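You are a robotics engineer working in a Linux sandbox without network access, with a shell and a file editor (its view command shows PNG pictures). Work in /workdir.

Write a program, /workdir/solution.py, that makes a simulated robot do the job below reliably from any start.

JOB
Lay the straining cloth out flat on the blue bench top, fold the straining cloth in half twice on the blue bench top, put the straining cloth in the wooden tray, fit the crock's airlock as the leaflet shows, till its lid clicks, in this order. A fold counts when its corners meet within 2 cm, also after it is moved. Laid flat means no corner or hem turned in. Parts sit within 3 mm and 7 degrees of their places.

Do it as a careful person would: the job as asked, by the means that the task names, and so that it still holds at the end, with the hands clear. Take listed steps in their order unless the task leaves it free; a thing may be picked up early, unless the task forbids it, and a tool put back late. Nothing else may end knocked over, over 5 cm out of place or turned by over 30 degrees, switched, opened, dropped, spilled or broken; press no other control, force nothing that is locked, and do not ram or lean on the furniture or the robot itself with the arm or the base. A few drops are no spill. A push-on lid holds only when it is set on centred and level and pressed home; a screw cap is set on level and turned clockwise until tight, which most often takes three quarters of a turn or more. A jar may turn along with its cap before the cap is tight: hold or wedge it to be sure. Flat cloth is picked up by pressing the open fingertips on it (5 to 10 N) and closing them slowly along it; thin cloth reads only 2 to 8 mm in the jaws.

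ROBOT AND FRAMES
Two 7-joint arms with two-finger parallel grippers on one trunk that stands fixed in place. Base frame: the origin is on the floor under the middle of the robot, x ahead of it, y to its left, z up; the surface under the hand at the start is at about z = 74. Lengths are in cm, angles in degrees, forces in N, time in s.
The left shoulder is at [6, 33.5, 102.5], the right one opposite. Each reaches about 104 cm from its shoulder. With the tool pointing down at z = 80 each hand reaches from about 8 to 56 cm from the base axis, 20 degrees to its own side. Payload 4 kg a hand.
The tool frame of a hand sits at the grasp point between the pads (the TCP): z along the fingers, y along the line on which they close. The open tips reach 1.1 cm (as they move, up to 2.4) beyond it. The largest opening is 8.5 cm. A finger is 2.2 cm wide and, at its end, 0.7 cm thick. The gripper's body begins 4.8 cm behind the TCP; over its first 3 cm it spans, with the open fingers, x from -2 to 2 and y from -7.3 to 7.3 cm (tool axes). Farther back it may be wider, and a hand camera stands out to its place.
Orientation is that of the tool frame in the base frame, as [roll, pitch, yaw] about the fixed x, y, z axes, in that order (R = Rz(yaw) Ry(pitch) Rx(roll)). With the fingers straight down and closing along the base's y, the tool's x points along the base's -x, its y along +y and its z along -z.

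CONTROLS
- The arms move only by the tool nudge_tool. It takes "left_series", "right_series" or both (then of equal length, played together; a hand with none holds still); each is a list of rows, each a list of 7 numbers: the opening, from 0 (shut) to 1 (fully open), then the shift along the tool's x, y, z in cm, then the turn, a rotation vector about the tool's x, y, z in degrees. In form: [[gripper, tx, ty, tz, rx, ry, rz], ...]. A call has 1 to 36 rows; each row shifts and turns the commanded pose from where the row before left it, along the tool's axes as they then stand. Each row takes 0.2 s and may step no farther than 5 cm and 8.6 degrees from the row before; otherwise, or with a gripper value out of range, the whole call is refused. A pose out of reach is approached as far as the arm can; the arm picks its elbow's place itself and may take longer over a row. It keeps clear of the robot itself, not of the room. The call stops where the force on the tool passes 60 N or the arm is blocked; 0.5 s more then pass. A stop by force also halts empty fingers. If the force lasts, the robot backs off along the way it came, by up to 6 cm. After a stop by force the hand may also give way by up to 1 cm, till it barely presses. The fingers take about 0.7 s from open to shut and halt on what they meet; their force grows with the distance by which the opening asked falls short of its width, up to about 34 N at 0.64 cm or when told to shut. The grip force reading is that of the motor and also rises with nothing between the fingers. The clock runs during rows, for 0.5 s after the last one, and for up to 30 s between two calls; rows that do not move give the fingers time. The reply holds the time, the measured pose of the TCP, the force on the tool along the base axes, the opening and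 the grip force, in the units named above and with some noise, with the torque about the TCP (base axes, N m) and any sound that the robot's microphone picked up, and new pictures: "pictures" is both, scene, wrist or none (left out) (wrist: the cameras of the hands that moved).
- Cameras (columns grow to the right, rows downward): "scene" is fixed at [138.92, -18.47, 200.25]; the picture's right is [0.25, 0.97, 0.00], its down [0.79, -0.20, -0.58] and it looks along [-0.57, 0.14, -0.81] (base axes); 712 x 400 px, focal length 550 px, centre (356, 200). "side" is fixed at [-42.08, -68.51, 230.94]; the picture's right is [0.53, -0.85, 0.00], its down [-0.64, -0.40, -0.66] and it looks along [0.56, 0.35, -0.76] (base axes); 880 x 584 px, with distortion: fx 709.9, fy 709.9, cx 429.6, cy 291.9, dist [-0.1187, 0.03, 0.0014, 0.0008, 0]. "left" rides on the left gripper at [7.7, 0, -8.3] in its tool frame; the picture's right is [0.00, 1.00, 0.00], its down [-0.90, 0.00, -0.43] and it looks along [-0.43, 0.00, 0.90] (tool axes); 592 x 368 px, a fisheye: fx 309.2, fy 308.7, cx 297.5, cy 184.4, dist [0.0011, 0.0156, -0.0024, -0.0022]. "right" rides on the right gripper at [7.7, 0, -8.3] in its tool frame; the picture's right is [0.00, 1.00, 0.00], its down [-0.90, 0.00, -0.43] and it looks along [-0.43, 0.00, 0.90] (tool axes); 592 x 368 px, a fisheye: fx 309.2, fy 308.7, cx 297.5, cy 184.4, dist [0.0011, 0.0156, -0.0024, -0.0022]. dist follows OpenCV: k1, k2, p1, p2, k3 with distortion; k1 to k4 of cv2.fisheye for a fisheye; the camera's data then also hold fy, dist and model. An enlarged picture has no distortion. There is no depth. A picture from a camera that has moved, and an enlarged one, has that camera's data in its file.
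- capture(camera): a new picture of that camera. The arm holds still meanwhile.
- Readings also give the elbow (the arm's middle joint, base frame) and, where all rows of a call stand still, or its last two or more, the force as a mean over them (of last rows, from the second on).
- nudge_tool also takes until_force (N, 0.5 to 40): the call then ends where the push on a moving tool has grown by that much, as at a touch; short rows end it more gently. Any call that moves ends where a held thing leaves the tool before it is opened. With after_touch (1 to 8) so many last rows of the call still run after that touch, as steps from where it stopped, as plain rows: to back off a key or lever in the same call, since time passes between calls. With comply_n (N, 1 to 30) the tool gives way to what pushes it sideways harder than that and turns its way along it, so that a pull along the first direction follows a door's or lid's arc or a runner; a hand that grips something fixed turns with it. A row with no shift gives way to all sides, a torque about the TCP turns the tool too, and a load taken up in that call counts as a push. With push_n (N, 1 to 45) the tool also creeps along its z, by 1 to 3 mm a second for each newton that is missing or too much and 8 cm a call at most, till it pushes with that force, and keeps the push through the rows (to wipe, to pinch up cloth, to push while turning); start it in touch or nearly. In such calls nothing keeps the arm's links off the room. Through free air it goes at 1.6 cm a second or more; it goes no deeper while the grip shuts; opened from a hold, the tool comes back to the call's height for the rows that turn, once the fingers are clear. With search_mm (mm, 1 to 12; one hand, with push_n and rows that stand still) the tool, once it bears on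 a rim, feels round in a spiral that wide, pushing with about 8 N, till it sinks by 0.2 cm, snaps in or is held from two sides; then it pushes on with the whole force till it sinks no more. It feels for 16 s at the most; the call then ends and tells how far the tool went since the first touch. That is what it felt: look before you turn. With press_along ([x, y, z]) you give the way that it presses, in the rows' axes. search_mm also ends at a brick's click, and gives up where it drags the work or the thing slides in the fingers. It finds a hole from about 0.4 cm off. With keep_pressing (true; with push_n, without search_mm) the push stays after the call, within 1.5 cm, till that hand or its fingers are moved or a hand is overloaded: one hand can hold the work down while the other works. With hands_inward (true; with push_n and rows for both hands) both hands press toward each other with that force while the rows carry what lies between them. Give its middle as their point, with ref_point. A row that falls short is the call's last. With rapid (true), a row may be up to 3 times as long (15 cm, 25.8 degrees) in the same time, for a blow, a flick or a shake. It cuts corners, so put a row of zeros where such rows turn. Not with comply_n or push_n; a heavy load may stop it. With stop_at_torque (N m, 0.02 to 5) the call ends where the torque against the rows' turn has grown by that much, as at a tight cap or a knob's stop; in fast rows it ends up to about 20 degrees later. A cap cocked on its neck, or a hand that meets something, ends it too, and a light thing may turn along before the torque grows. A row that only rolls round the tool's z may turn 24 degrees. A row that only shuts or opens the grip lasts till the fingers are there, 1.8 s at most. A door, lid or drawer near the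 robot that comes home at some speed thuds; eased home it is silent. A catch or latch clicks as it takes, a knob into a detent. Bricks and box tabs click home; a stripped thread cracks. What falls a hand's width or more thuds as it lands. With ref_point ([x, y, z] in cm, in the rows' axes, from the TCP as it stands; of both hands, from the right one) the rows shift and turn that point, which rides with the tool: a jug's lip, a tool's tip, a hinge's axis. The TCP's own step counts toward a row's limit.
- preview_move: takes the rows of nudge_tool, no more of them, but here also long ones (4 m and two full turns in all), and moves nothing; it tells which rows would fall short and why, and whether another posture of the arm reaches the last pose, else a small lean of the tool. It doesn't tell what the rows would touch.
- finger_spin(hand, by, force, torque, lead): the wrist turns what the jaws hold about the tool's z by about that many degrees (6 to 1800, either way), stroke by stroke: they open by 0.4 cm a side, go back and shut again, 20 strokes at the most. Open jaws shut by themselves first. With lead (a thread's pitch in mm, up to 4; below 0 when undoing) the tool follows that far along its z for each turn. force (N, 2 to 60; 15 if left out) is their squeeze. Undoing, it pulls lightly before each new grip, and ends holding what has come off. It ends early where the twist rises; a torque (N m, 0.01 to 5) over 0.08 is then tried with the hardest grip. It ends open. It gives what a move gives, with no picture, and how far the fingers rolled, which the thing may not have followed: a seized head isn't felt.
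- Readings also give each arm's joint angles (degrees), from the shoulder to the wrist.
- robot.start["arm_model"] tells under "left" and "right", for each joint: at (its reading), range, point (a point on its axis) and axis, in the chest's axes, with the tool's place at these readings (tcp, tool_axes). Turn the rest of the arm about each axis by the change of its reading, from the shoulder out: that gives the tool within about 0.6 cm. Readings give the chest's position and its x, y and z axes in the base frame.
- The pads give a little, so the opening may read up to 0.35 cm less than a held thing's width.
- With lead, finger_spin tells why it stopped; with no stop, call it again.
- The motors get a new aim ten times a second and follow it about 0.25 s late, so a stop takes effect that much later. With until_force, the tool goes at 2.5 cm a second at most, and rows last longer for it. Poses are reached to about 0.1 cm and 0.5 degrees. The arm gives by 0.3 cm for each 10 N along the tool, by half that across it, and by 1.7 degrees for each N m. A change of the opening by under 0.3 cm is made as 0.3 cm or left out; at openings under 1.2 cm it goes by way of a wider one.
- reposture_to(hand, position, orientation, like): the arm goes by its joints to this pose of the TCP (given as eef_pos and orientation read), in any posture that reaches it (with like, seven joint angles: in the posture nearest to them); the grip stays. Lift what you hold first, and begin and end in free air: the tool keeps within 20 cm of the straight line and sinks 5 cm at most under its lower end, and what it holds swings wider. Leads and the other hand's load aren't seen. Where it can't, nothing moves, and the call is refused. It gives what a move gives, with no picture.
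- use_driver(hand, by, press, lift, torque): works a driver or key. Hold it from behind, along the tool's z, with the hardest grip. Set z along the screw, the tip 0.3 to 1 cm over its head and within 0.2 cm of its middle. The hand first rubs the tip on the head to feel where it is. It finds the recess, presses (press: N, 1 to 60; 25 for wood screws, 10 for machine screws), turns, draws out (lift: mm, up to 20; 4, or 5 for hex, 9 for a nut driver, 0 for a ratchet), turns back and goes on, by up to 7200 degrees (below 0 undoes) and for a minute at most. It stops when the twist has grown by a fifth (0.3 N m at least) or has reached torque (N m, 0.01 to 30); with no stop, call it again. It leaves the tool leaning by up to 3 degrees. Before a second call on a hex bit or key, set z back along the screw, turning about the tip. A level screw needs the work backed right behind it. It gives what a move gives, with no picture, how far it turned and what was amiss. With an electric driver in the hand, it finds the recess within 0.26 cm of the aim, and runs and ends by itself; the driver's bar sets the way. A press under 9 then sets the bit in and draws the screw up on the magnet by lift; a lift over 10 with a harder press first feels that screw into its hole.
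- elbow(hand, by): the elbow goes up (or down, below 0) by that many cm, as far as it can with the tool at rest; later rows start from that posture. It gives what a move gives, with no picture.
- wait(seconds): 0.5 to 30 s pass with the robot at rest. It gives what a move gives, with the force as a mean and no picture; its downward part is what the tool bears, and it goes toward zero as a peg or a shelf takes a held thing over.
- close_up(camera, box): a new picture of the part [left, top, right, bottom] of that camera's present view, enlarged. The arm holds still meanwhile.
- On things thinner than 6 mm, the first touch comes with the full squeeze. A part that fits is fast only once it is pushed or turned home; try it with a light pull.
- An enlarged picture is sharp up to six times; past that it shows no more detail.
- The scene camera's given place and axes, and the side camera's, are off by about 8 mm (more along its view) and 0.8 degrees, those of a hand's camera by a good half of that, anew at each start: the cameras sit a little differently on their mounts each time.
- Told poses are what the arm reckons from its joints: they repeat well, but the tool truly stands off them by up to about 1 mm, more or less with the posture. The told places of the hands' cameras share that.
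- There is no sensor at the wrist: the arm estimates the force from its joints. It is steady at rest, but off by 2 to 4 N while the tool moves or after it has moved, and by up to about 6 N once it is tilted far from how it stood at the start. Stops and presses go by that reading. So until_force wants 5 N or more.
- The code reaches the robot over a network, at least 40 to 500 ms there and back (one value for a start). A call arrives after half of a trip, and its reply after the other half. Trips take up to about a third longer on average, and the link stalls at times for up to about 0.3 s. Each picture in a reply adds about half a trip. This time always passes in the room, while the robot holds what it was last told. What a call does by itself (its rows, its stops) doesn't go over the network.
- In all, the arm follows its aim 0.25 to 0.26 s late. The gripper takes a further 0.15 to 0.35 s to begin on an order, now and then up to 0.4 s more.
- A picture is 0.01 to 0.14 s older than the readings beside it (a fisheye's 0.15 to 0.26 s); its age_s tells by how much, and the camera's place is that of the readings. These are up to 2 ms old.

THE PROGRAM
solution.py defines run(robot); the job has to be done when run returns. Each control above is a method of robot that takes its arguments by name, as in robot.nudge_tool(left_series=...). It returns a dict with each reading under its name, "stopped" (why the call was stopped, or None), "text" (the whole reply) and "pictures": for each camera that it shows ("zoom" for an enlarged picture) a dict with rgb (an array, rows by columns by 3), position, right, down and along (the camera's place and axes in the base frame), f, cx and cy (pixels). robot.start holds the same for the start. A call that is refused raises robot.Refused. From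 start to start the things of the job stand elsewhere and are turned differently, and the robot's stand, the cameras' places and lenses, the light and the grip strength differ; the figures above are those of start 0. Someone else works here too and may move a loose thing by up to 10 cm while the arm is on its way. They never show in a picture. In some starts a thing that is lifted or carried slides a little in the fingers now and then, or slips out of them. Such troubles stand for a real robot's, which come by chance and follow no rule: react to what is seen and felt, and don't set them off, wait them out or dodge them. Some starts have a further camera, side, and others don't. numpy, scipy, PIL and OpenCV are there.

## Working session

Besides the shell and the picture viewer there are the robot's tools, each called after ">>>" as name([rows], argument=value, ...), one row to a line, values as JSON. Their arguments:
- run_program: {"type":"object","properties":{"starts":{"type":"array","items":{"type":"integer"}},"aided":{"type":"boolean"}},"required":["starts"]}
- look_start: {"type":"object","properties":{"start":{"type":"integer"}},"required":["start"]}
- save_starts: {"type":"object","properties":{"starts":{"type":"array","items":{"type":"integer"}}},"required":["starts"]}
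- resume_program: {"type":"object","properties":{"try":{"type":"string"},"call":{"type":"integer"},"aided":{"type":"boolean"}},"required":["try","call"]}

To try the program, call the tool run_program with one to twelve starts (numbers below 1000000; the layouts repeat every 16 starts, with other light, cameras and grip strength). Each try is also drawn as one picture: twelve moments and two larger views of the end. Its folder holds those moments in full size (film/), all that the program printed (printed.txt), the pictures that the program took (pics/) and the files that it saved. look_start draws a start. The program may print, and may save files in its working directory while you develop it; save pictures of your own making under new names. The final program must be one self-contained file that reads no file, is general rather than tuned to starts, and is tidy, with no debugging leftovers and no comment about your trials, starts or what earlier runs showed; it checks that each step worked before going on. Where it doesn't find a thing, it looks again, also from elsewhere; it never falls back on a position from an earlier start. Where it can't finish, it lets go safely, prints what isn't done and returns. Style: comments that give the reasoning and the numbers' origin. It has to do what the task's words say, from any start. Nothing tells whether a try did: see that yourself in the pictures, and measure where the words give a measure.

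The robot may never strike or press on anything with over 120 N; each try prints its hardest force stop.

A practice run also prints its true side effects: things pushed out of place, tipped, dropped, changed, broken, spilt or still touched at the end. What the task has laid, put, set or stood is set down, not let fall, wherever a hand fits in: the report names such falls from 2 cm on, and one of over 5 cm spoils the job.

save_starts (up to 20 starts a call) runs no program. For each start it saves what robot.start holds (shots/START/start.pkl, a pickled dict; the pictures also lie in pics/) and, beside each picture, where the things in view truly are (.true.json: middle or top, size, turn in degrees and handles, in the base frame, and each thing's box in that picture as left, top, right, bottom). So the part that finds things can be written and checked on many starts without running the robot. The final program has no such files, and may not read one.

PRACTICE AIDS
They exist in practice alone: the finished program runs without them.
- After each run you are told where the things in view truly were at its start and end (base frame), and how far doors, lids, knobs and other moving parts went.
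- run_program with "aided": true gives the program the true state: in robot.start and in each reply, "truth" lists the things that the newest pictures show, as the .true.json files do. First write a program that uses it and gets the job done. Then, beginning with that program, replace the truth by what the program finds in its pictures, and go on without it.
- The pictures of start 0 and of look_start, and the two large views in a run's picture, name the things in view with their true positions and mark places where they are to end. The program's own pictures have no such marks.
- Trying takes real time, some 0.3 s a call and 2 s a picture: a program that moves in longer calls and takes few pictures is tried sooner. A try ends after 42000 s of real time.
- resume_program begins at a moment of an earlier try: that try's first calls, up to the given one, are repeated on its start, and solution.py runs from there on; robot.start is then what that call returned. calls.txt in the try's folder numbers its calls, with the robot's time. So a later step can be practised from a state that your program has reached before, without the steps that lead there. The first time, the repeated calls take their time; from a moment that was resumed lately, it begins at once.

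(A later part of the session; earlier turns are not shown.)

```bash
cd /workdir; cat src/h_cloth.py
```

```text
# -------------------------------------------------------------------------------------- handling the cloth

# A pinch from above crumples what it takes, so it serves only to open the heap. For the rest the cloth is slid
# over the bench's edge and taken by its faces, the fingers pointing along that edge.
PINCH = 5.0                             # opening that gathers enough cloth to hold
BEFORE_EDGE = FINGER_HALF + 0.4         # from the bench's edge to the middle of the fingers
LOW_DIP = 22                            # of the fingers, beside the bench
HIGH_DIPS = 50, 58, 66                  # with the hand's body over it; the steeper, the more the corners curl
TOE = 7                                 # keeps the hand's body clear of the bench's edge
LAYER = 0.2                             # the cloth's thickness
MISS = 2.0                              # from the task
AJAR = 1.5                              # opening for pressing: shut fingertips would nip the top layer
SINK, SPLAY = 0.9, 0.2                  # how far arm and pads give under 12 N on leaning fingers: up, and inward
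THICKEST = 1.5                          # four layers in the jaws read under 1 cm
PULL = 2.5                              # takes out the ridge that shutting on an edge throws up
PATIENCE = 950                          # s; laying flat takes 100 to 300 and the rest of the cloth 350
ROLLED = -162                           # the held edge turned over, as far as the last joint allows

Pinch = namedtuple('Pinch', 'cost xy azimuth way inward')

# A grip by the faces:
#   overhang  of the cloth over the bench's edge
#   bite      how far the fingertips reach in from the cloth's side
#   slack     how much each hand then gives in, since shutting draws the cloth taut
#   opening   of the fingers as they come in, and
#   height    over the bench at which they meet
#   lead      rows by which the left hand shuts first: squashing a bend, the right one drags a loose top layer
#   release   height at which the slack just lets the edge sag onto what is below; any lower, it buckles and creases
#             at the fingertips, and the corners stay curled
#   ahead     of the fingertips and
#   outside   them the corner then comes to lie: what was in the fingers, and what the sagging edge gives back
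Grip = namedtuple('Grip', 'overhang bite slack opening height lead release ahead outside')
SINGLE = Grip(2.0, 2.5, 0.4, 6.5, 0.2, 0, 1.4, 1.0, 2.9)    # most of a finger's width; more droops and creases
DOUBLE = Grip(2.6, 2.8, 0.5, 6.5, 0.3, 4, 1.9, 1.2, 4.1)    # for a layer that lies back a little
PACKET = Grip(2.8, 3.2, 0.5, 7.5, 0.5, 4, 3.0, 2.7, 5.0)    # deeper still, and wider, for the bend
BEND = 1.7                              # height of a fold's round bend


def face_approach(hand, xy, opening):
    """From above to beside the cloth. Tipping over far from the body leads the wrist round its limits."""
    x, y = xy
    s = SIDE[hand]
    return [dipped(hand, lambda dip: tip_at(tip, sideways(hand, dip, 0, toe), opening), dip) for tip, dip, toe in (
        ((58, y + 14 * s, 99), 48, 0), ((55, y + 4 * s, 96), 27, 0), ((max(46, x + 6), y + 4 * s, 93), LOW_DIP, 0),
        ((max(38, x + 2), y + 3.5 * s, TOP + 14), LOW_DIP, -2), ((x - 1.3, y + 3 * s, TOP + 8), LOW_DIP, -4),
        ((x - 1.3, y + 3 * s, TOP + 3), LOW_DIP, 2), ((x - 1, y + 3 * s, TOP - 0.4), LOW_DIP, TOE))]


def face_closing(hand, xy, grip):
    """In over the corner and shut. The hand gives way meanwhile, so the lower fingertip rises straight up."""
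    R, dip = sideways(hand, LOW_DIP, 0, TOE), math.radians(LOW_DIP)
    gaps = [grip.opening * k for k in (1, 0.8, 0.62, 0.45, 0.28, 0.14, 0)]

    def place(gap):
        inward = gap / 2 * math.sin(dip) + (TIP - tip_length(gap)) * math.cos(dip)
        return np.r_[xy + inward * unit(R[:2, 2]), TOP + grip.height - 0.09 * gap]

    # The fingers follow an order about a row later than the arm.
    shut, wait = [tip_at(place(was), R, gap) for was, gap in zip(gaps, gaps[1:] + [0])], [None] * grip.lead
    return [tip_at(place(gaps[0]), R, gaps[0], 4), *(shut + wait if hand == 'left' else wait + shut), Way(rows=2)]


def face_hold(hand, xy, height, dip, roll, toe=0):
    tip = np.r_[xy, TOP + height]
    return dipped(hand, lambda dip: above(xy, height, within_reach(hand, tip, sideways(hand, dip, roll, toe), AHEAD)),
                  dip)


def face_release(hand, way, gap=2.0):
    """Open, and draw the lower finger out from under the cloth."""
    return [Way(way.p + aside * SIDE[hand] * LEFT + up * UP, way.R, gap, rows)
            for aside, up, rows in ((0, 0, 5), (2.8, 0.7, 4), (3.4, 4, 1))]


def fold_ways(hand, start, end, last, dip):
    """Up a little inside the half circle, so the cloth is never taut, and the hand rolls over with the edge.

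    Down at 45 degrees: limp cloth hangs straight, and on any steeper way it would be laid down with a pleat.
    """
    arch = [(-0.9, 0.24), (-0.7, 0.56), (-0.35, 0.82), (0, 0.93), (0.35, 0.74), (0.66, 0.44), (0.87, 0.2), (1, 0)]
    return [face_hold(hand, start + (end - start) * (1 + along) / 2, max(last, height * distance(start, end) / 2),
                      np.interp(k, [0.4, 0.9], [LOW_DIP, dip]), max(ROLLED, -198 * k), TOE * (0.5 - 1.5 * k))
            for k, (along, height) in zip(np.arange(1, 9) / 8, arch)]


def pressing(hand, xy, height, R):
    return touching(xy, height, within_reach(hand, np.r_[xy, TOP + height], R), AJAR)


def draw_places(depth, last):
    """Drawing the cloth up over the bench's edge strokes it out. x from that edge and height of the grips, in two
    stages: hanging free and lowered in front of the bench, then drawn in until the tail lies 1 cm inside the edge.
    """
    return [(-3.2, 39), (-3.2, 14)], [(3, 4.5), (20, 4), (depth - 0.2, 4), (depth + 0.8, 2.5), (depth + 0.8, last)]


def pinch_choices(hand, cloth, target, closing, posts, turn=0.0):
    """Ways to pinch as near to target as both fingers land on cloth, if possible along closing; best first.

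    turn is how far the cloth will be turned afterward.
    """
    spots, choices = target + grid(7, 0.35), []
    for azimuth in range(-90, 91, 15):
        wide, along = heading(azimuth), heading(azimuth + 90)
        feet = np.array([s * (PINCH / 2 + 0.6) * along + k * wide for s in (1, 0, -1) for k in (-0.7, 0.7)])
        off = distance(spots, target) + 20 * (1 - cloth.plan.at(cloth.mask, spots[:, None] + feet).min(1))
        xy = spots[off.argmin()]
        for lean in (-15, 0, 15, 25, 35, 45):
            way = touching(xy, 0, downward(azimuth, lean), PINCH)
            cost = (off.min() + 2.5 * abs(wide @ closing) + 0.02 * abs(lean - 10) + 0.004 * abs(azimuth + turn)
                    + 3 * strain(hand, way) + np.interp(clearance(way, posts), [-5, 0.3, 1.5], [100, 2.4, 0]))
            choices.append(Pinch(cost, xy, azimuth, way, along * np.sign(along @ (cloth.centre - xy))))
    return sorted(choices, key=lambda choice: choice.cost)[:30]


def pinch_pair(cloth, targets, posts):
    """Cost and pinches of the best way to take hold at two targets, each a place and a direction of closing."""
    turn = wrap(90 - angle_of(targets[0][0] - targets[1][0]))
    lefts, rights = (pinch_choices(hand, cloth, *target, posts, turn) for hand, target in zip(HANDS, targets))
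    best, right_arms = (20, None), [arm_balls('right', right.way) for right in rights]      # dearer is out of reach
    for left in lefts:
        left_arm = arm_balls('left', left.way)
        for right, right_arm in zip(rights, right_arms):
            if left.cost + right.cost < best[0] and distance(left.xy, right.xy) > 10:       # room for both bodies
                room = arms_apart(left_arm, right_arm)
                cost = left.cost + right.cost + 2 * max(0, 4 - room)
                if room > 1.5 and cost < best[0]:
                    best = (cost, {'left': left, 'right': right})
    return best


class ClothWork:
    """Laying flat, folding and putting away, all done in one lane of the bench."""

    def __init__(self, site):
        self.site, self.arms, self.edge = site, site.arms, site.bench.edge
        self.lane = self.dip = None
        self.choose_lane(LENGTH, WIDTH)

    def choose_lane(self, depth, width):
        """y of the lane: as far left, for the left arm's reach, as leaves that hand room by the small things."""
        middle, posts = (self.site.bench.left + self.site.bench.right) / 2, posts_of(self.site.things)
        # The right half of the bench is free, and 6 cm more; that has to hold the cloth, or the tray once it is
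        # folded. Farther right, the other hand would meet the tray at the far end of a cloth that lies lengthwise.
        lanes = middle - np.arange(13 if width > 25 else 7, 21 if depth == LENGTH else 24)
        reach = depth if depth > 25 else 1.5 * depth + 10                   # the packet goes on into the tray

        def room(lane, dip):
            start = np.array([self.edge - BEFORE_EDGE, lane + width / 2 - SINGLE.bite + 1])
            draw = [face_hold('left', start + (reach + 2.2 - x, 0), SINGLE.release, dip, ROLLED, -TOE)
                    for x in (0, 3.5, 7, 12, 18, 24)]
            ways = face_approach('left', start, SINGLE.opening) + draw
            if depth > 25:
                ways += fold_ways('left', start - (PULL, 0), start + (depth - 1.2 - PULL, 0), SINGLE.release, dip)
            ways += [way for held in (draw[0], draw[1], ways[-1]) for way in face_release('left', held)]
            return min(1.3, min(clearance(way, posts) for way in ways))

        _, self.lane, self.dip = max((room(lane, dip) - 0.07 * dip, lane, dip) for lane in lanes for dip in HIGH_DIPS)

    def both(self, ways, hands=HANDS):
        return {hand: ways(hand) for hand in hands}

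    def down(self, hands):
        return unit(np.mean([-self.arms.R[hand][2] for hand in hands], 0)).tolist()

    def holders(self):
        return [hand for hand in HANDS if self.arms.opening[hand] == 0 and self.arms.gap(hand) > 0.05]

    def check_hold(self):
        if len(self.holders()) < 2:
            raise Trouble('a hand does not hold the cloth')

    def width(self):
        return distance(self.arms.tip('left'), self.arms.tip('right'))

    # ---- sliding

    def slide(self, spots, pivot, target, turn):
        """Press the cloth at two spots, and move it so that pivot goes to target."""
        arms = self.arms

        def pose(hand, k, height, dip, outward=0.0):
            spot = spots[hand] + outward * SIDE[hand] * unit(spots['left'] - spots['right'])
            # The pads twist the cloth under them, so it turns a thirtieth more than the line between them.
            xy = pivot + (target - pivot) * k + spun(spot - pivot, turn * k * 0.965)
            return pressing(hand, xy, height, turned(UP, turn * (k - 0.5)) @ sideways(hand, dip))

        dip = max((80, 70, 60),
                  key=lambda dip: min(4, arms_apart(*(arm_balls(hand, pose(hand, 1, 0, dip)) for hand in HANDS))))
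        arms.go(self.both(lambda hand: [arms.raised(hand, 95)] + [pose(hand, 0, z, dip) for z in (20, 3)]))
        # push_n would creep along the leaning fingers and push up a ridge between them. So the hands are sent
        # straight down, far enough for 12 N: with much less, the lower layers lag behind.
        pressed = [self.both(lambda hand: pose(hand, k, -SINK, dip, SPLAY))
                   for k in np.linspace(0, 1, int(abs(turn) / 5) + 2)]
        arms.play(self.both(lambda hand: [pose(hand, 0, 0.6, dip), pressed[0][hand]._replace(rows=3)]), 1.1)
        stopped = arms.play(self.both(lambda hand: [ways[hand] for ways in pressed[1:]] + [Way()]), 1.5)
        apart = unit(arms.p['left'] - arms.p['right'])      # only once the fingers are well over any bend
        arms.play(self.both(lambda hand: [arms.shifted(hand, 2 * UP), arms.shifted(hand, 5 * UP),
                                          arms.shifted(hand, 8 * UP + 2 * SIDE[hand] * apart)]))
        self.site.cloth_y += target[1] - pivot[1]
        peek('slid')  #DEV
        if stopped:
            raise Trouble('sliding the cloth was stopped')

    def quarter_turn(self, outline, see):
        """Turn the folded cloth to the left.

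        Each hand presses near the side that goes ahead, so nothing buckles. On the small packet the hands would
        cross that way, but it is stiff enough to be pressed by its other diagonal.
        """
        middle, (depth, width) = outline.corners.mean(0), outline.size
        self.choose_lane(width, depth)
        spot = spun((5 - depth / 2, width / 2 - 5) if width > 25 else (5, 5), outline.angle)
        self.slide(self.both(lambda hand: middle + SIDE[hand] * spot), middle,
                   np.array([self.edge + 3 + width / 2, self.lane]), 90 - outline.angle)
        return see(outline.size[::-1])

    def slide_near_side(self, outline, x):
        """Bring the near side to x, square and into the lane, each hand leading with the side that goes ahead."""
        left, right = outline.corners[:2]
        near, angle = (left + right) / 2, angle_of(left - right) - 90 if outline.size[1] > 23 else outline.angle
        spots = {}
        for hand, corner, gap in zip(HANDS, outline.corners, outline.gaps[::-1]):
            along = 6.5 if corner[0] > x - 0.9 else max(6.5, outline.size[0] - gap - 6.5)
            spots[hand] = corner + spun((along, -4.5 * SIDE[hand]), angle)
        self.slide(spots, near, np.array([x, np.clip(near[1], self.lane - 2, self.lane)]), -angle)

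    def see(self, size):
        """The outline of the cloth, which has to be a rectangle of this size."""
        cloth = self.site.see_cloth()
        outline = cloth.outline([size])
        note(cloth, outline)  #DEV
        if outline.spill > 3 or outline.gaps[2:].max() > 3:
            raise Trouble('the cloth has lost its shape')
        outline.corners[:2, 1] = cloth.front(size[0]).corners[:2, 1]        # a ridge may have drawn them together
        return outline

    def see_front(self, size):
        cloth = self.site.see_cloth()
        note(cloth, cloth.front(size[0]))  #DEV
        return cloth.front(size[0])

    def at_edge(self, outline, overhang, see):
        """Slide the cloth so that it overhangs. Returns the outline there.

        What overhangs droops out of sight, so the amount has to come from the slide, which is good to 3 mm, and
        that has to begin with the near side wholly on the bench.
        """
        self.choose_lane(*outline.size)
        for _ in range(6):
            x = outline.corners[:2, 0]
            on_bench = x.min() > self.edge + 0.3
            self.slide_near_side(outline, self.edge - overhang if on_bench else x.mean() + 4.5)
            outline = see(outline.size)
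            over = self.edge - outline.corners[:2, 0]
            if on_bench and over.min() > -0.1 and over.max() < overhang + 1.3:
                return outline
        raise Trouble("the cloth would not slide to the bench's edge")
< truncated lines 259-340 >
... np.r_[pinches[hand].inward, 0], arms.R[hand][:, 2]
            return [Way(rows=4)] + [
                arms.shifted(hand, inward * (PINCH - gap) / 2 - fingers * (tip_length(gap) - tip_length(PINCH)), gap)
                for gap in np.linspace(PINCH, 0, 9)[1:]] + [Way(rows=2)]

        empty = list(pinches)
        arms.go(self.both(lambda hand: [arms.raised(hand, 98), high(hand), pose(hand, 10)], empty))
        for attempt in range(3):
            arms.play(self.both(lambda hand: [pose(hand, 2.5, attempt)], empty), 3)
            arms.play(self.both(lambda hand: [pose(hand, 0.45, attempt)], empty), 1.1)
            arms.play(self.both(stroke, empty), push_n=7 + attempt, press_along=self.down(empty))
            arms.play(self.both(lambda hand: [arms.shifted(hand, 0.25 * UP)], empty))
            arms.squeeze(empty)
            empty = [hand for hand in empty if arms.gap(hand) < 0.18]       # two layers read 0.24 or more
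            if not empty:
                return
            arms.play(self.both(lambda hand: [Way(gap=3), arms.shifted(hand, 2 * UP, PINCH)], empty))
        self.let_go(pinches)
        raise Trouble('the pinch took no cloth')

    def let_go(self, hands):
        """Open outward, so that the inner finger doesn't push the cloth, and rise."""
        arms = self.arms
        arms.play(self.both(lambda hand: [arms.shifted(hand, 1.7 * SIDE[hand] * LEFT + z * UP, 3.4, rows)
                                          for z, rows in ((0, 3), (0, 1), (2, 2), (6, 1))], hands))

    def carried(self, hand, x, height, width, azimuth=0.0):
        xy = np.array([self.edge + x, self.lane + SIDE[hand] * width / 2])
        R = sideways(hand, 80, -SIDE[hand] * azimuth)
        return above(xy, height, within_reach(hand, np.r_[xy, TOP + height], R))

    def lay_down(self):
        """Lift whatever is held clear, and lay it down along the lane. This also gives a heap a new shape.

        With the tray in the lane, one hand lays it down sideways, between the tray and the bench's edge.
        """
        arms, before_tray = self.arms, self.site.tray.centre[1] > self.lane - 15
        hands = self.holders()[:1 if before_tray else 2]
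        idle = [hand for hand in HANDS if hand not in hands]
        if idle:
            arms.play(self.both(lambda hand: [Way(gap=3.4), arms.shifted(hand, 4 * SIDE[hand] * LEFT + 3 * UP)], idle))
            arms.rest(idle)
        if hands:
            width = min(self.width(), 24) if len(hands) == 2 else 8
            x = min(10, np.mean([arms.tip(hand)[0] for hand in hands]) - self.edge)
            down = ([(10, 46, -16), (10, 24, -12), (10, 3, 24)] if before_tray
                    else [(8, 46, width), (16, 20, width), (26, 3, width)])
            for stage in ([(x, 46, width)], down):
                arms.play(self.both(lambda hand: [self.carried(hand, *place) for place in stage], hands), 3)
            self.let_go(hands)
            self.site.cloth_y = self.lane
            arms.rest()

    # ---- laying flat

    def pinch_pass(self, pinches):
        """Pinch with both hands, stretch the cloth between them and draw it over the edge."""
        arms = self.arms
        self.choose_lane(LENGTH, WIDTH)
        self.pinch(pinches)
        left, right = (pinches[hand].xy for hand in HANDS)
        width, x = np.clip(self.width(), 10, 24), (left[0] + right[0]) / 2 - self.edge
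        turn = wrap(90 - angle_of(left - right))

        def pose(hand, x, height):
            untwisted = pinches[hand].azimuth + turn        # more than a quarter turn from there rolls the side in
            return self.carried(hand, x, height, width, np.clip(0, untwisted - 90, untwisted + 90))

        arms.go(self.both(lambda hand: [arms.shifted(hand, 5 * UP), pose(hand, x / 2 + 5, 24), pose(hand, 10, 39)]),
                4, 0.8)
        self.check_hold()
        apart = LEFT * (33 - width) / 2
        arms.play(self.both(lambda hand: [arms.shifted(hand, SIDE[hand] * apart)]), 0.5, until_force=6)
        width = self.width() - 0.8
        arms.squeeze(HANDS)
        self.check_hold()
        peek('taut')  #DEV
        for stage, step in zip(draw_places(LENGTH, 0.4), (3.5, 2.5)):
            arms.go(self.both(lambda hand: [pose(hand, *place) for place in stage]), step, 1)
            self.check_hold()
        self.let_go(HANDS)
        self.site.cloth_y = self.lane

    def draw_by_faces(self, tips, lane, hang, draw):
        """Lift what is held by its faces, hang it in front of the bench and draw it in, as draw_places tells."""
        arms, half = self.arms, (tips['left'][1] - tips['right'][1]) / 2

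        def pose(hand, x, height, dip, roll):
            y = np.interp(height, [22, 39], [lane, max(lane, -20)])         # high up, the right wrist needs that
            return face_hold(hand, np.array([self.edge + x, y + half * SIDE[hand]]), height, dip, roll, -TOE)

        lift = [(0, 7, LOW_DIP, -20), (1, 14, 24, -45), (2, 22, 26, -70), (-1, 31, 28, -90)]
        arms.go_warily(self.both(lambda hand: [pose(hand, *place) for place in lift if place[1] <= hang[0][1]]), 2.5)
        self.check_hold()
        arms.go_warily(self.both(lambda hand: [pose(hand, *place, 30, -90) for place in hang]), 3.5)
        self.check_hold()
        peek('hung')  #DEV
        arms.go(self.both(lambda hand: [pose(hand, *place, self.dip, ROLLED) for place in draw]), 2.5, 1)
        self.check_hold()

    def face_pass(self, front):
        """Take the near corners by their faces and draw the cloth over the edge."""
        tips = self.take_corners(front, SINGLE._replace(slack=0.2), self.see_front)[1]
        self.draw_by_faces(tips, self.lane, *draw_places(front.size[0], SINGLE.release))
        self.let_go_of_faces()

    def reshuffle(self, cloth):
        """Lift the cloth by the point that sticks out most, which is likely to be a corner."""
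        target = cloth.rim[distance(cloth.rim, cloth.centre).argmax()]
        self.arms.rest()
        self.pinch({'right': pinch_choices('right', cloth, target, unit(target - cloth.centre), self.site.posts())[0]})
        self.arms.play({'right': [self.arms.shifted('right', 5 * UP)]})
        self.lay_down()

    def best_side(self, cloth, outline, tried):
        """The side that is most nearly all there, and pinches at its ends. The far one was held last: least likely."""
        posts, options = self.site.posts(), []
        if outline is None:                             # too crumpled to show its shape, but stripes mark the hems
            ends = cloth.hem_ends()
            if ends:
                options.append((*pinch_pair(cloth, [(end, across(run)) for end, run in ends], posts), 'hem'))
        else:
            for side, ends in {'near': [0, 1], 'right': [1, 2], 'left': [3, 0], 'far': [3, 2]}.items():
                cost, pinches = pinch_pair(cloth, [(outline.tips[k], unit(outline.corners[k] - cloth.centre))
                                                   for k in ends], posts)
                missing = distance(*outline.corners[ends]) - distance(*outline.tips[ends])
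                cost = missing + 0.2 * outline.gaps[ends].sum() + cost / 3 + 3 * tried.count(side) + 4 * (side == 'far')
                options.append((cost, pinches, side))
        print('SIDES', [(side, round(float(cost), 1)) for cost, _, side in options])  #DEV
        _, pinches, side = min((option for option in options if option[1]), key=lambda option: option[0],
                               default=(0, None, None))
        return side, pinches

    def lay_flat(self):
        """Returns the outline once all four corners show and every side has its length.

        A pass straightens the side that hangs down, but not one beside it that is turned in. Pinches keep turning
        sides in, so the faces are taken whenever the near side is straight, even if that holds such a flap fast:
        the next pass, by another side, then lets it hang.
        """
        best, moves, since = 0, [], 0                   # since counts the moves when the cloth last got more open
        while self.arms.last['time'] < PATIENCE:
            cloth = self.site.see_cloth()
            outline = cloth.outline(WHOLE) if cloth.open >= 0.45 else None
            note(cloth, outline)  #DEV
            if cloth.open > best + 0.03:
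                best, since = cloth.open, len(moves)
            # Clean corners read within 0.5 cm of the rectangle's, turned ones 1.2 or more. Between lie those
            # that keep a curl, and these have to do once stroking hasn't taken it out.
            allowed = min(1.1, 0.8 + 0.1 * moves.count('stroke'))
            spread = outline and outline.spill < 2 and max(np.tile(outline.size[::-1], 2) - sides_of(outline)) < 1.3
            if spread and outline.gaps.max() <= allowed:
                return outline
            front = cloth.front(outline.size[0]) if cloth.open > 0.55 else None
            print('FRONT', front and (front.angle, front.size, front.gaps), moves)  #DEV
            repeats = 3 if front and front.size[1] > outline.size[1] - 2 else 1
            try:
                if len(moves) - since > (6 if outline else 2):
                    best = 0
                    moves.append('lift')
                    self.reshuffle(cloth)
                elif spread and outline.gaps.max() < 2.2 and moves[-1:] == ['faces']:
                    moves.append('stroke')
                    for k in np.flatnonzero(outline.gaps > allowed):
                        self.turn_back(outline, k)
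                elif (front and front.gaps[:2].max() < 1.7 and front.size[1] > 23
                      and moves[-repeats:] != ['faces'] * repeats):
                    moves.append('faces')
                    self.face_pass(front)
                else:
                    side, pinches = self.best_side(cloth, outline, moves[since:])
                    moves.append(side)
                    if pinches:
                        self.pinch_pass(pinches)
                    else:
                        self.reshuffle(cloth)
            except Trouble as trouble:
                print('Laying the cloth flat:', trouble)
                self.lay_down()
        raise Trouble('the cloth would not lie flat')

    # ---- folding and putting away

    def fold(self, outline, grip):
        """Fold the near side onto the far one. Returns the new outline."""
        arms, second = self.arms, grip is DOUBLE
        outline, tips = self.take_corners(outline, grip, self.see)
        tips = self.both(lambda hand: tips[hand] - (PULL, 0))
        far, forward = dict(zip(HANDS, outline.corners[:1:-1] - (PULL, 0))), heading(outline.angle)

        def ways(hand):
            corner, ahead, outside, last = far[hand], grip.ahead, grip.outside * SIDE[hand], grip.release
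            if second and hand == 'right':              # the corners meet on the left; here a bend lands on a bend
                corner, ahead, outside = far['left'], ahead + 1, grip.outside + distance(*tips.values())
                last = BEND + 1
            return fold_ways(hand, tips[hand], corner - ahead * forward - outside * across(forward), last, self.dip)

        arms.go(self.both(lambda hand: [face_hold(hand, tips[hand], 0.6, LOW_DIP, 0, TOE / 2)]), 0.7, 1)
        peek('pulled')  #DEV
        arms.go_warily(self.both(lambda hand: ways(hand)[:4]), 2.5)
        self.check_hold()
        arms.go(self.both(lambda hand: ways(hand)[4:5]), 2, 0.7); wrists('arch4')  #DEV
        arms.go(self.both(lambda hand: ways(hand)[4:6]), 2, 0.7)
        # The far corners have moved with the pull. From here each hand's camera sees its own.
        counting = ['left'] if second else HANDS
        for hand in counting:
            far[hand] = corner_near(self.site.eyes.whole(hand), far[hand], -forward, -SIDE[hand] * across(forward))
            print('FAR', hand, far[hand], 'was', outline.corners[3 - HANDS.index(hand)], _cloth())  #DEV
        arms.go(self.both(lambda hand: ways(hand)[6:]), 1.5, 0.4)
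        self.check_hold()
        self.let_go_of_faces(bend=second)
        folded = self.see(outline.size * (0.5, 1))
        # Corners that miss each other by d make the whole wider by d, or deeper by half of it; the bend takes 1 cm.
        # One that goes too far also shows as such.
        misses = sides_of(folded) * (1, 2, 1, 2) + (0, 1, 0, 1) - np.tile(outline.size[::-1], 2)
        if second:
            misses = [sides_of(folded)[2] - sides_of(outline)[2], misses[3]]
        beyond = [distance(corner, far[hand]) for hand, corner in zip(counting, folded.corners[:1:-1])]
        print('MISSES', np.array(misses), np.array(beyond))  #DEV
        curled = not second and folded.gaps.max() > 1.2                     # as when laying flat
        if curled or max(misses) > MISS or max(beyond) > MISS + 0.6:        # the lower layer gets dragged on a little
            raise Trouble('the corners of the fold do not meet')
        return folded

    def fold_twice(self, outline):
        return self.fold(self.quarter_turn(self.fold(outline, SINGLE), self.see), DOUBLE)

    def put_in_tray(self, packet):
        """Turn the packet so that the left hand can hold its four corners together, and draw it in over the wall."""
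        site, size = self.site, packet.size[::-1]
        behind = self.edge - PACKET.overhang + size[0] + 2.5 + TRAY_SIDE / 2
        tips = self.take_corners(self.quarter_turn(packet, self.see_front), PACKET, self.see_front,
                                 lambda: site.move_tray((behind, self.lane), 0))[1]
        (x, y), wall = site.tray.centre - (self.edge, 0), TRAY_TOP - TOP
        end = x + size[0] / 2 - PACKET.ahead
        self.draw_by_faces(tips, y - 0.5, [(-3.2, 22), (-3.2, 13)],
                           [(3, wall + 2), (x - 7, wall + 2), (end - 3, PACKET.release), (end, PACKET.release)])
        self.let_go_of_faces(bend=True)
        corner = self.check_in_tray(size).corners[3]
        self.pat(corner - 1.6)

    def pat(self, xy):
        """The upper corners keep the slope that they had in the fingers. Pressing lays them down."""
        arms, R = self.arms, sideways('left', 80)
        arms.rest(['right'])
        arms.go({'left': [pressing('left', xy, height, R) for height in (20, 5)]})
        arms.play({'left': [pressing('left', xy, 1.5, R)]}, 1.1)
        arms.play({'left': [Way(rows=10)]}, push_n=8, press_along=self.down(['left']))
        peek('pinned')  #DEV
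        arms.play({'left': [arms.shifted('left', 1.5 * UP), arms.shifted('left', 10 * UP)]})
        peek('patted')  #DEV

    def check_in_tray(self, size):
        cloth = self.site.see_cloth_in_tray()
        outline = cloth and cloth.outline([size])
        note(cloth, outline)  #DEV
        if not outline or outline.spill > 2.5 or outline.gaps.max() > 2.5:
            if cloth:
                self.reshuffle(cloth)                   # this puts it back on the bench
            raise Trouble('the cloth does not lie folded in the tray')
        return outline
```

```bash
cd /workdir; sed -n 257,342p src/h_cloth.py; cat src/j_run.py
```

```text
                return outline
        raise Trouble("the cloth would not slide to the bench's edge")

    def turn_back(self, outline, k):
        """A pinch can leave a corner creased over. One hand holds the cloth down and the other strokes it back."""
        arms, corner = self.arms, outline.corners[k]
        hand, other = HANDS if k in (0, 3) else HANDS[::-1]
        inward = unit(outline.corners[k - 1] - corner) + unit(outline.corners[k - 3] - corner)

        def pose(hand, inside, height):
            return pressing(hand, corner + inside * inward, height, sideways(hand, 70))

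        arms.go({each: [arms.raised(each, 95), pose(each, inside, 20), pose(each, inside, 3)]
                 for each, inside in ((hand, 3.3), (other, 15))})
        arms.play({other: [pose(other, 15, 0.7)]}, 1.1)
        arms.play({other: [Way(rows=8)]}, push_n=7, press_along=self.down([other]), keep_pressing=True)
        peek('pinned')  #DEV
        arms.play({hand: [pose(hand, 3.3, LAYER + 0.15), pose(hand, -0.5, LAYER), pose(hand, -1, 3)]}, 0.7)
        arms.play(self.both(lambda each: [arms.shifted(each, 1.5 * UP), arms.shifted(each, 7 * UP)]))

    # ---- taking hold and letting go

    def take_corners(self, outline, grip, see, meanwhile=None):
        """Take the near corners by their faces. Returns the outline at that time and where the fingertips belong."""
        arms = self.arms
        for _ in range(3):
            outline = self.at_edge(outline, grip.overhang, see)
            if meanwhile:
                meanwhile()
            tips = {hand: np.array([self.edge - BEFORE_EDGE, corner[1] - grip.bite * SIDE[hand]])
                    for hand, corner in zip(HANDS, outline.corners)}
            approach = self.both(lambda hand: face_approach(hand, tips[hand], grip.opening))
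            arms.go(self.both(lambda hand: [arms.raised(hand, 98), approach[hand][0]]), 4.8, 1.5)
            arms.lift_elbow('right', 25)
            arms.lift_elbow('left', 8)
            arms.go_warily(self.both(lambda hand: approach[hand][1:5]), 4.5)
            arms.go(self.both(lambda hand: approach[hand][5:]), 4.5, 0.35)
            wrists('beside')  #DEV
            stopped = arms.play(self.both(lambda hand: face_closing(hand, tips[hand], grip)), 1.5)
            if not stopped:
                arms.squeeze(HANDS)
            wrists('faced'); peek('faced')  #DEV
            if not stopped and max(map(arms.gap, HANDS)) > THICKEST:
                self.edge -= 0.3                        # they have shut on the bench, so it is nearer than it seemed
            elif not stopped and len(self.holders()) == 2:
                ridge = max(0, sides_of(outline)[2] - sides_of(outline)[0])
                return outline, self.both(lambda hand: tips[hand] + (0, (ridge / 2 - grip.slack) * SIDE[hand]))
            print('The fingers missed a corner.')
            arms.play(self.both(lambda hand: [Way(gap=grip.opening)] + approach[hand][::-1]), 3)
            outline = see(outline.size)
        raise Trouble('the corners could not be taken')

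    def let_go_of_faces(self, bend=False):
        """Where the right hand holds a bend, that springs open and clings: it goes first, while the left holds on."""
        arms = self.arms
        held = self.both(lambda hand: Way(arms.p[hand], arms.R[hand]))
        peek('down')  #DEV
        if bend:
            arms.play({'right': face_release('right', held['right'], 2 * BEND)})
            peek('half')  #DEV
        arms.play(self.both(lambda hand: face_release(hand, held[hand]), ['left'] if bend else HANDS))
        peek('free')  #DEV
        self.site.cloth_y = (arms.tip('left')[1] + arms.tip('right')[1]) / 2

        def clear(hand):
            tip = arms.tip(hand) + 10 * UP + 2 * SIDE[hand] * LEFT
            return [eased(hand, tip_at(tip, within_reach(hand, tip, held[hand].R)))]

        arms.play(self.both(clear))
        arms.rest()

    def pinch(self, pinches):
        """Press with 7 N and shut slowly, the inner finger staying put, so that only the rim is drawn in."""
        arms = self.arms

        def pose(hand, height, attempt=0):
            return touching(pinches[hand].xy + 0.7 * attempt * pinches[hand].inward, height, pinches[hand].way.R, PINCH)

        def high(hand):
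            xy = pinches[hand].xy
            return above(xy, 22, within_reach(hand, np.r_[xy, TOP + 22], pinches[hand].way.R), PINCH)

        def stroke(hand):
            inward, fingers = np.r_[pinches[hand].inward, 0], arms.R[hand][:, 2]
            return [Way(rows=4)] + [
                arms.shifted(hand, inward * (PINCH - gap) / 2 - fingers * (tip_length(gap) - tip_length(PINCH)), gap)
# -------------------------------------------------------------------------------------------------- the job

CLOTH_STEPS = ['lay the cloth flat', 'fold it twice', 'put it in the tray']
AIRLOCK_STEPS = {name: 'fit the ' + name for name in PARTS}


def put_cloth_away(site, to_do):
    """The tray stands where the cloth has to be spread, so it waits in the back corner and is then put back."""
    home, work = site.tray, ClothWork(site)
    corner = (site.bench.edge + 55, site.bench.right + 12.8)
    print('lane', work.lane, 'bench', site.bench, site.tray, site.things)  #DEV
    try:
        while site.arms.last['time'] < PATIENCE:
            try:
                to_do.update(CLOTH_STEPS)
                site.move_tray(corner, 0, site.heap.rim)
                flat = work.lay_flat()
                to_do.discard(CLOTH_STEPS[0])
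                packet = work.fold_twice(flat)
                to_do.discard(CLOTH_STEPS[1])
                work.put_in_tray(packet)
                to_do.discard(CLOTH_STEPS[2])
                return
            except Trouble as trouble:
                print('Trouble with the cloth after %d s: %s.' % (site.arms.last['time'], trouble))
                work.lay_down()
        raise Trouble('no go at the cloth succeeded')
    finally:
        site.move_tray(home.centre, home.angle)


def run(robot):
    site, steps = Site(robot), CLOTH_STEPS + list(AIRLOCK_STEPS.values())
    to_do = set(steps)
    try:
        site.survey()
        put_cloth_away(site, to_do)
        site.arms.rest()
        airlock = Airlock(site)
        for name, step in AIRLOCK_STEPS.items():
            airlock.fit(name)
            to_do.discard(step)
        print('Done.')
    except (Trouble, robot.Refused) as trouble:
        print('Stopped: %s. Not done: %s.' % (trouble, ', '.join(step for step in steps if step in to_do)))
    site.arms.play({hand: [site.arms.raised(hand, 104), Arms.REST[hand]] for hand in HANDS})
```

```bash
cd /workdir; cat src/i_airlock.py
```

```text
# ---------------------------------------------------------------------------------------------- the airlock

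# In the leaflet's order. Sizes as measured in the pictures: edges are the circles that show (radius, depth under
# the top), and with less support than sure they are something else's. grip is how far under the top the fingertips
# go. A part's foot meets its seat at the height entry. From there it is lowered by sink, has found the hole if it
# goes by engaged, and is pushed until its top is at home. Fingertips that press it are straddle apart.
Part = namedtuple('Part', 'edges sure height grip seat entry sink engaged home push straddle')
NECK = Part([(1.89, 0), (1.465, 0)], 0.6, *[None] * 6, NECK_TOP, 0, None)
RING = Part([(2.8, 0), (2.1, 0), (2.8, 1.0)], 0.56, 1.1, 1.0, NECK, NECK_TOP, 2.3, 1.6, 87.9, 0, None)
BUNG = Part([(1.8, 0), (0.51, 0.08), (1.8, 1.2)], 0.7, 2.8, 1.25, NECK, NECK_TOP, 1.7, 0.3, 90.4, 30, 1.6)
CUP = Part([(1.69, 0), (1.39, 0), (1.69, 4.2)], 0.58, 6.4, 3.0, BUNG, 90.4, 2.3, 1.2, 94.6, 28, 2.4)
FLOAT = Part([(0.945, 0), (0.945, 4.0)], 0.62, 4.0, 1.2, CUP, 95.2, 2.9, 2.0, 95.6, 0, None)
LID = Part([(2.09, 0), (2.09, 2.2)], 0.6, 2.2, 1.8, CUP, 94.6, 0.75, 0.2, 96.2, 40, 0)
PARTS = {'ring': RING, 'bung': BUNG, 'cup': CUP, 'float': FLOAT, 'lid': LID}

WAISTS = {'bung': (1.2, 1.45), 'cup': (4.2, 0.55)}      # how far under the top they narrow, and to what radius
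UNDERSIDES = {'bung': (1.3, 1.4, 1.5), 'float': (0.6, 0.68), 'lid': (1.65, 1.72, 1.8)}      # radii that show there

AZIMUTHS = range(-105, 106, 15)         # what the last joint allows all over the bench

# A part in the left hand: the middle of its top and its axis in the tool frame, and the tool's axes for fitting it.
Hold = namedtuple('Hold', 'top axis R')


def width_of(part):
    return 2 * part.edges[0][0]


def gripping(part, top, R):
    """The waypoint that has an upright part in the middle of the pads, 1.3 cm behind their tips."""
    way = above(top[:2] + 1.3 * R[:2, 2], top[2] - part.grip - TOP, R, width_of(part))
    return way._replace(gap=width_of(part) + 1.6)


def lying(plan, name):
    """The middle of a part on its side and the way from its foot to its top, by matching its shadow picture.

    Of the float and the lid, which end is which doesn't show.
    """
    part, own = PARTS[name], coloured_like(plan, name)
    if part is CUP:
        own &= ~coloured_like(plan, 'float')
    wide, narrow = WAISTS.get(name, (part.height, 0))
    size = 5 * plan.density
    offsets, best = np.stack(np.mgrid[-size:size + 1, -size:size + 1], -1) / plan.density, None
    for angle in range(0, 360, 4):
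        along, aside = np.moveaxis(spun(offsets, -angle), -1, 0)
        radius = np.where(along > part.height / 2 - wide, width_of(part) / 2, narrow)
        shape = (abs(along) < part.height / 2) & (abs(aside) < radius)
        score = cv2.filter2D(own * np.float32(2) - 1, -1, np.float32(shape / shape.sum()),
                             borderType=cv2.BORDER_CONSTANT)
        if best is None or score.max() > best[0]:
            best = (score.max(), plan.points.reshape(-1, 2)[score.argmax()], heading(angle))
    return (np.r_[best[1], plan.z], np.r_[best[2], 0]) if best[0] > 0.5 else None


def upside_down(picture, centre, name):
    """Whether the circle shows that only the part's underside has."""
    support = max((find_round(picture, centre, [(radius, 0)], 0.15).support for radius in UNDERSIDES.get(name, [])),
                  default=0)
    print('UNDER', name, support)  #DEV
    return support > 0.55


class Airlock:
    """The left hand fits the parts one by one, looking at part and seat in the same picture pose."""

    def __init__(self, site):
        self.site, self.arms, self.eyes = site, site.arms, site.eyes
        self.fitted, self.taken_from, self.picture = [], None, None

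    def go(self, ways, step=4.8, within=0.6):
        self.arms.go({'left': ways}, step, within)

    def play(self, ways, step=4.8, **options):
        return self.arms.play({'left': ways}, step, **options)

    def over(self, way, z):
        """The waypoint straight over this one, leaning away from the shoulder if arm or wrist need it."""
        tip = np.r_[(way.p + TIP * way.R[:, 2])[:2], z]
        R, axis = within_reach('left', tip, way.R), np.cross(tip - shoulder('left'), UP)
        return min((tip_at(tip, turned(axis, lean) @ R, way.gap) for lean in (0, 10, 20, 30)),
                   key=lambda each: cramp('left', each) + 3 * strain('left', each))

    def locate(self, guess, edges, reach, rise=0.0, **how):
        """A round top near guess. Its height is taken as guessed, unless its size in the picture says otherwise."""
        self.picture = self.eyes.enlarged('left', guess, edges[0][0] + reach + 0.6 * (edges[-1][1] + rise) + 0.5)
        circle = find_round(self.picture, guess, edges, reach, **how)
        if rise:
            free = find_round(self.picture, guess, edges, reach, rise, **how)
            if abs(free.centre[2] - guess[2]) > 0.3 and free.support > circle.support + 0.05:
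                circle = free
        note_round(guess, circle, free if rise else None)  #DEV
        return circle

    def awkwardness(self, way, name):
        """Rises where the arm is strained or the hand comes within 1.5 cm of a thing, the wall or the leaflet."""
        bench, things = self.site.bench, self.site.things
        posts = posts_of({other: xy for other, xy in things.items() if other != name})
        posts += [(*self.site.tray.centre, 0.7 * TRAY_SIDE, TRAY_TOP), (*Arms.REST['right'].p[:2], 12, 140)]
        centres, radii = hand_balls(way)
        x, y, z = centres.T
        room = (np.minimum(bench.left + 2 - y, bench.edge + LEAFLET - x + (z - TOP) / 2) - radii).min()
        if way.p[2] < NECK_TOP:
            room = min(room, clearance(way, posts + [(*things['crock'], 2.1, LID.home)]))
        return 3 * strain('left', way) + 0.15 * cramp('left', way) + 2 * max(0, 1.5 - room)

    def fitting_axes(self, name, lean):
        """Cost and tool axes of the best way to come at the crock with the fingers leaning so."""
        part, options = PARTS[name], []
        top = np.r_[self.site.things['crock'], part.entry + part.height + 2]
        for azimuth in AZIMUTHS:
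            way = gripping(part, top, downward(azimuth, lean))
            look = self.looking(part, Hold(way.R.T @ (top - way.p), None, way.R))
            options.append((self.awkwardness(way, name) + self.awkwardness(look, name) + 0.004 * abs(azimuth), way.R))
        return min(options, key=lambda option: option[0])

    def come_over(self, way):
        here = Way(self.arms.p['left'], self.arms.R['left'])
        self.go([self.arms.raised('left', 84), self.over(here, 99) if here.p[2] < 101 else None, self.over(way, 99)])
        self.arms.lift_elbow('left', 40)
        self.go([way._replace(p=way.p + 9 * UP), Way()])

    def reach_standing(self, name):
        """Come over a part and look. Returns the grip's waypoint and the hold, if the part stands on one end."""
        part, options = PARTS[name], []
        top = np.r_[self.site.things[name], TOP + part.height]
        for lean in range(0, 41, 5):
            cost, fitting = self.fitting_axes(name, lean)
            for azimuth in AZIMUTHS:
                way = gripping(part, top, downward(azimuth, lean))
                options.append((cost + self.awkwardness(way, name) + 3 * strain('left', way._replace(p=way.p + 9 * UP))
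                                + 0.03 * abs(lean - 10) + 0.003 * angle_between(way.R, fitting), way, fitting))
        _, way, fitting = min(options, key=lambda option: option[0])
        self.come_over(way)
        circle = self.locate(top, part.edges, 1.6)
        if circle.support < part.sure:
            return None
        way = gripping(part, circle.centre, way.R)
        return way, Hold(way.R.T @ (circle.centre - way.p), way.R.T @ UP, fitting)

    def find_lying(self, name):
        middle = np.r_[self.site.things[name], TOP + width_of(PARTS[name]) / 2]
        self.eyes.aim({'left': self.eyes.viewpoint('left', np.r_[middle[:2] - (2, 0), 104])})
        found = lying(Plan(self.eyes.enlarged('left', middle, 8), middle, 8, middle[2]), name)
        if found is None:
            raise Trouble('the %s is not where it was seen' % name)
        return found

    def lying_cup_grip(self, middle, axis):
        """Fingers that lean toward a lying cup's stem can stand it up over the crock. Returns cost, grip and hold."""
        top, options = middle + axis * CUP.height / 2, []
        for lean in range(20, 51, 5):
            cost, fitting = self.fitting_axes('cup', 90 - lean)
            R = downward(angle_of(axis), -lean)
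            way = Way(top - 1.8 * axis - 0.1 * UP - 1.6 * R[:, 2], R, width_of(CUP) + 1.6)
            cost += self.awkwardness(way, 'cup') + 0.02 * abs(lean - 40) + max(0, abs(angle_of(axis)) - 105)
            options.append((cost, way, Hold(R.T @ (top - way.p), R.T @ axis, fitting)))
        return min(options, key=lambda option: option[0])

    def easy_place(self, name, lean, azimuths=AZIMUTHS):
        """The free spot, and the azimuth, at which the hand is most at ease with the fingers leaning so."""
        edge, right, left = self.site.bench
        posts = posts_of({other: xy for other, xy in self.site.things.items() if other != name})
        spots = [xy for xy in grid(15, 5) + (edge + 22, (left + right) / 2 + 15)
                 if min(distance(xy, post[:2]) - post[2] for post in posts) > 5.5]
        return min(((xy, azimuth) for xy in spots for azimuth in azimuths),
                   key=lambda place: 0.005 * abs(place[1]) + sum(
                       self.awkwardness(above(place[0], 0.3, downward(place[1], each), 5), name) for each in (0, lean)))

    def shift_part(self, name, middle, axis, R0, xy, R1):
        """Take a part across its body with the tool's axes R0, set it down at xy with R1. Returns middle and axis."""
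        part, new_axis = PARTS[name], R1 @ R0.T @ axis
        new_middle = np.r_[xy, TOP + (part.height if abs(new_axis[2]) > 0.5 else width_of(part)) / 2]
        ends = ((middle, R0), (new_middle, R1))
        # The fingertips go as far past the middle as the bench lets them, before and after.
        beyond = min(1, *((place[2] - TOP - 0.25 - FINGER_HALF * abs(R[2, 0])) / -R[2, 2] for place, R in ends))
        take, put = (Way(place + (beyond - tip_length(width_of(part))) * R[:, 2], R, width_of(part) + 1.6)
                     for place, R in ends)
        self.come_over(take)
        self.grip(name, take)
        self.come_over(put._replace(gap=None))
        self.go([Way(put.p + 0.7 * UP)], 2.5, 0.3)
        self.play([Way(put.p - 0.1 * UP)], 0.25, until_force=6)
        self.taken_from = None
        self.play([Way(gap=put.gap), Way(), self.arms.shifted('left', 4 * UP)], 1.5)
        self.site.things[name] = xy
        return new_middle, new_axis

    def put_right(self, name, middle, axis):
        """Take a fallen part from above to where there is room, and there turn it up by a quarter.

        The cup stands badly on its stem, so it is only laid ready for the fingers. Returns the new axis.
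        """
        firsts = AZIMUTHS if axis[2] < -0.5 else [a for a in (angle_of(axis), angle_of(-axis)) if abs(a) <= 105]
        first, lean = min(((first, lean) for first in firsts for lean in (0, -15, 15, 30)), key=lambda how: (
            self.awkwardness(above(middle[:2], 0.3, downward(*how), 5), name) + 0.02 * abs(how[1])))
        leans = (-40, 50) if heading(first) @ axis[:2] > 0 else (50, -40)       # toward the foot, in both cases
        if name == 'cup' and leans[0] > 0:
            xy, azimuth = self.easy_place(name, 0, (-105, 105))
        else:
            xy, azimuth = self.easy_place(name, leans[0])
        middle, axis = self.shift_part(name, middle, axis, downward(first, lean), xy, downward(azimuth, lean))
        if name != 'cup':
            if abs(axis[2]) < 0.5:                      # it may have rolled
                middle, seen = self.find_lying(name)
                axis = seen * np.sign(seen @ axis)
                azimuth += wrap(angle_of(axis) - azimuth, 180)
            xy, second = self.easy_place(name, leans[1])
            axis = self.shift_part(name, middle, axis, downward(azimuth, leans[0]), xy, downward(second, leans[1]))[1]
        self.arms.rest(['left'])
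        return axis

    def reach(self, name, may_have_fallen):
        """Returns the grip's waypoint and the hold. A part that has fallen over is first put right."""
        laid = UP
        for _ in range(6 if name in self.site.things else 0):
            found = laid[2] > 0.5 and self.reach_standing(name)
            if found:
                middle, axis = found[0].p + found[0].R @ found[1].top, -UP
                if not (may_have_fallen and upside_down(self.picture, middle, name)):
                    return found
                middle[2] -= PARTS[name].height / 2
            else:
                middle, axis = self.find_lying(name)
                if name == 'cup':
                    cost, way, hold = self.lying_cup_grip(middle, axis)
                    if cost < 4:
                        self.come_over(way)
                        return way, hold
                elif axis @ laid < -0.5:
                    axis = -axis
            laid, may_have_fallen = self.put_right(name, middle, axis), True
        raise Trouble('the %s is not to be had' % name)

    def holds(self, part):
        """The pads and the rubber give, so a grip reads up to 0.45 cm under the part's width."""
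        return -0.6 < self.arms.gap('left') - width_of(part) < 0.3 and self.arms.opening['left'] < width_of(part)

    def grip(self, name, way):
        part = PARTS[name]
        self.go([way._replace(p=way.p + (part.grip + 1) * UP)], 2.5, 0.3)
        if not self.play([way], 0.5, until_force=12):
            self.play([Way(gap=width_of(part) + 0.5), Way(gap=width_of(part) - 0.8), Way(rows=2)])
        if not self.holds(part):
            raise Trouble('the fingers missed the %s' % name)
        self.taken_from = way

    def pick(self, name, may_have_fallen):
        way, hold = self.reach(name, may_have_fallen)
        self.grip(name, way)
        shift = way.R.T @ (way.p - self.arms.pose('left').p)
        return hold._replace(top=(hold.top + shift) * (1, 0, 1))    # the jaws centre it

    def looking(self, part, hold):
        """The pose with the part 2.5 cm higher than its seat and so far back that it doesn't hide it."""
        camera, top = hold.R @ CAMERA, hold.R @ hold.top
        ahead = unit(np.cross(UP, hold.R[:, 1]))
        rim = top + ahead * width_of(part) / 2 - camera
        shadow = (rim * (1 + (part.height + 2.5) / -rim[2]) + camera - top) @ ahead
        back = max(5, shadow + 2.5)
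        return Way(np.r_[self.site.things['crock'], part.entry + part.height + 2.5] - ahead * back - top, hold.R)

    def sight(self, name, hold):
        """Returns the hold as the camera sees it, and the middle of the seat."""
        part = PARTS[name]
        for _ in range(2):
            self.go([self.looking(part, hold), Way()], 3.5, 0.4)
            if not self.holds(part):
                raise Trouble('the %s slipped out' % name)
            p, R = self.arms.pose('left')[:2]
            edges = np.array(part.edges) * (0.97 if part is BUNG else 1, 1)         # rubber shrinks in the grip
            held = self.locate(p + R @ hold.top, edges, 0.8, 1.2, axis=R @ hold.axis, tilt=9 * (part is CUP),
                               squeezed=R[:, 1] * (part is BUNG))
            if held.support > part.sure - 0.13:         # the fingers hide some of it
                tilted = held.axis @ R @ hold.axis < math.cos(math.radians(1.5))    # less is the picture's noise
                hold = hold._replace(top=R.T @ (held.centre - p), axis=R.T @ held.axis if tilted else hold.axis)
            seat = self.locate(np.r_[self.site.things['crock'], part.seat.home], part.seat.edges, 1.5)
            if seat.support > part.seat.sure:
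                self.site.things['crock'] = seat.centre[:2]
                return hold, seat.centre[:2]
            self.site.see_things(self.fitted + [name], None)
        raise Trouble('the seat of the %s is not to be seen' % name)

    def insert(self, name, hold):
        """Lower the part until it touches. If that is on the rim, look again and try a little to the side."""
        part, arms = PARTS[name], self.arms
        for aside in ((0, 0), (0, 0), (0.15, 0), (-0.15, 0), (0, 0.15), (0, -0.15)):
            hold, seat = self.sight(name, hold)
            R = Rot.align_vectors([UP], [hold.R @ hold.axis])[0].as_matrix() @ hold.R
            foot = hold.top - part.height * hold.axis

            def foot_now():
                p, axes = arms.pose('left')[:2]
                return p + axes @ foot

            self.go([Way(np.r_[seat, part.entry + z] - R @ foot, R) for z in (2.5, 0.7)] + [Way()], 2, 0.3)
            error = np.r_[seat + aside, part.entry + 0.7] - foot_now()      # the arm's own, about 1 mm
            self.play([arms.shifted('left', error - UP * z) for z in (0, 0.7 + part.sink)], 0.25, until_force=6)
            print('sunk', name, np.round(part.entry - foot_now()[2], 2), np.round(error, 2))  #DEV
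            if not self.holds(part):
                raise Trouble('the %s slipped out' % name)
            if part.entry - foot_now()[2] > part.engaged:
                return hold
            self.play([Way(np.r_[arms.p['left'][:2], self.looking(part, hold).p[2]])], 1.5)
        raise Trouble('the %s does not go in' % name)

    def push(self, force):
        """Push straight down and ease off. Returns whether something clicked."""
        self.play([Way(rows=10)], push_n=force, press_along=(-self.arms.R['left'][2]).tolist())
        heard = any(sound in self.arms.last['text'] for sound in ('snap', 'click'))
        self.play([Way(self.arms.pose('left').p)])
        return heard

    def seat_home(self, name, hold):
        """Push the part home, let go and look. What still stands proud is pressed with the fingertips."""
        part, arms = PARTS[name], self.arms
        clicked = part.push and self.push(part.push)
        self.taken_from = None
        self.play([Way(gap=width_of(part) + 1.3), Way(), arms.shifted('left', 2 * UP - 2 * arms.R['left'][:, 2])], 1.5)
        for attempt in range(3):
            look = self.looking(part, hold)
            self.go([arms.raised('left', look.p[2]), look._replace(gap=width_of(part) + 2), Way()], 3)
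            xy = self.site.things['crock']
            top = self.locate(np.r_[xy, part.home], [edge for edge in part.edges if edge[1] < 3], 0.8, 1.5)
            if top.support < part.sure:
                raise Trouble('the %s is not on the crock' % name)
            if top.centre[2] < part.home + 0.3 and (clicked or attempt or part is not LID):
                return
            if part.push:
                R = within_reach('left', top.centre, downward(angle_of(np.cross(UP, hold.R[:, 1])), 10))
                self.go([touching(top.centre[:2], top.centre[2] - TOP + z, R, part.straddle) for z in (5, 1.2)], 3, 0.3)
                clicked = self.push(40)
                self.play([arms.shifted('left', 4 * UP)])
        raise Trouble('the %s is not home' % name)

    def put_back(self, part):
        """Set a part that is still in the hand down where it was, and open."""
        arms, way = self.arms, self.taken_from
        if way and self.holds(part):
            self.play([arms.raised('left', 106), self.over(way, 102)._replace(gap=None), Way(way.p + 2 * UP, way.R)], 3)
            self.play([Way(way.p)], 0.5, until_force=8)
        self.taken_from = None
        self.play([Way(gap=width_of(part) + 1.6), Way(), arms.shifted('left', 5 * UP)], 2)

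    def fit(self, name):
        part, arms = PARTS[name], self.arms
        for attempt in range(4):
            try:
                if arms.flipped('left'):
                    self.play([arms.raised('left', 108)])       # well over the airlock, as the hand may sink
                    arms.rest(['left'])
                if attempt or not self.fitted:
                    self.site.see_things(self.fitted)
                hold = self.pick(name, attempt > 0)
                look, here = self.looking(part, hold), Way(arms.p['left'], arms.R['left'])
                self.go([arms.shifted('left', 3 * UP), self.over(here, look.p[2] - 1),
                         look._replace(p=look.p + 1.5 * UP)], 3.5)
                arms.lift_elbow('left', 40)
                self.seat_home(name, self.insert(name, hold))
                self.fitted.append(name)
                self.site.things.pop(name, None)
                return
            except Trouble as trouble:
                print('Fitting the airlock:', trouble)
                self.put_back(part)
        raise Trouble('the %s could not be fitted' % name)
```

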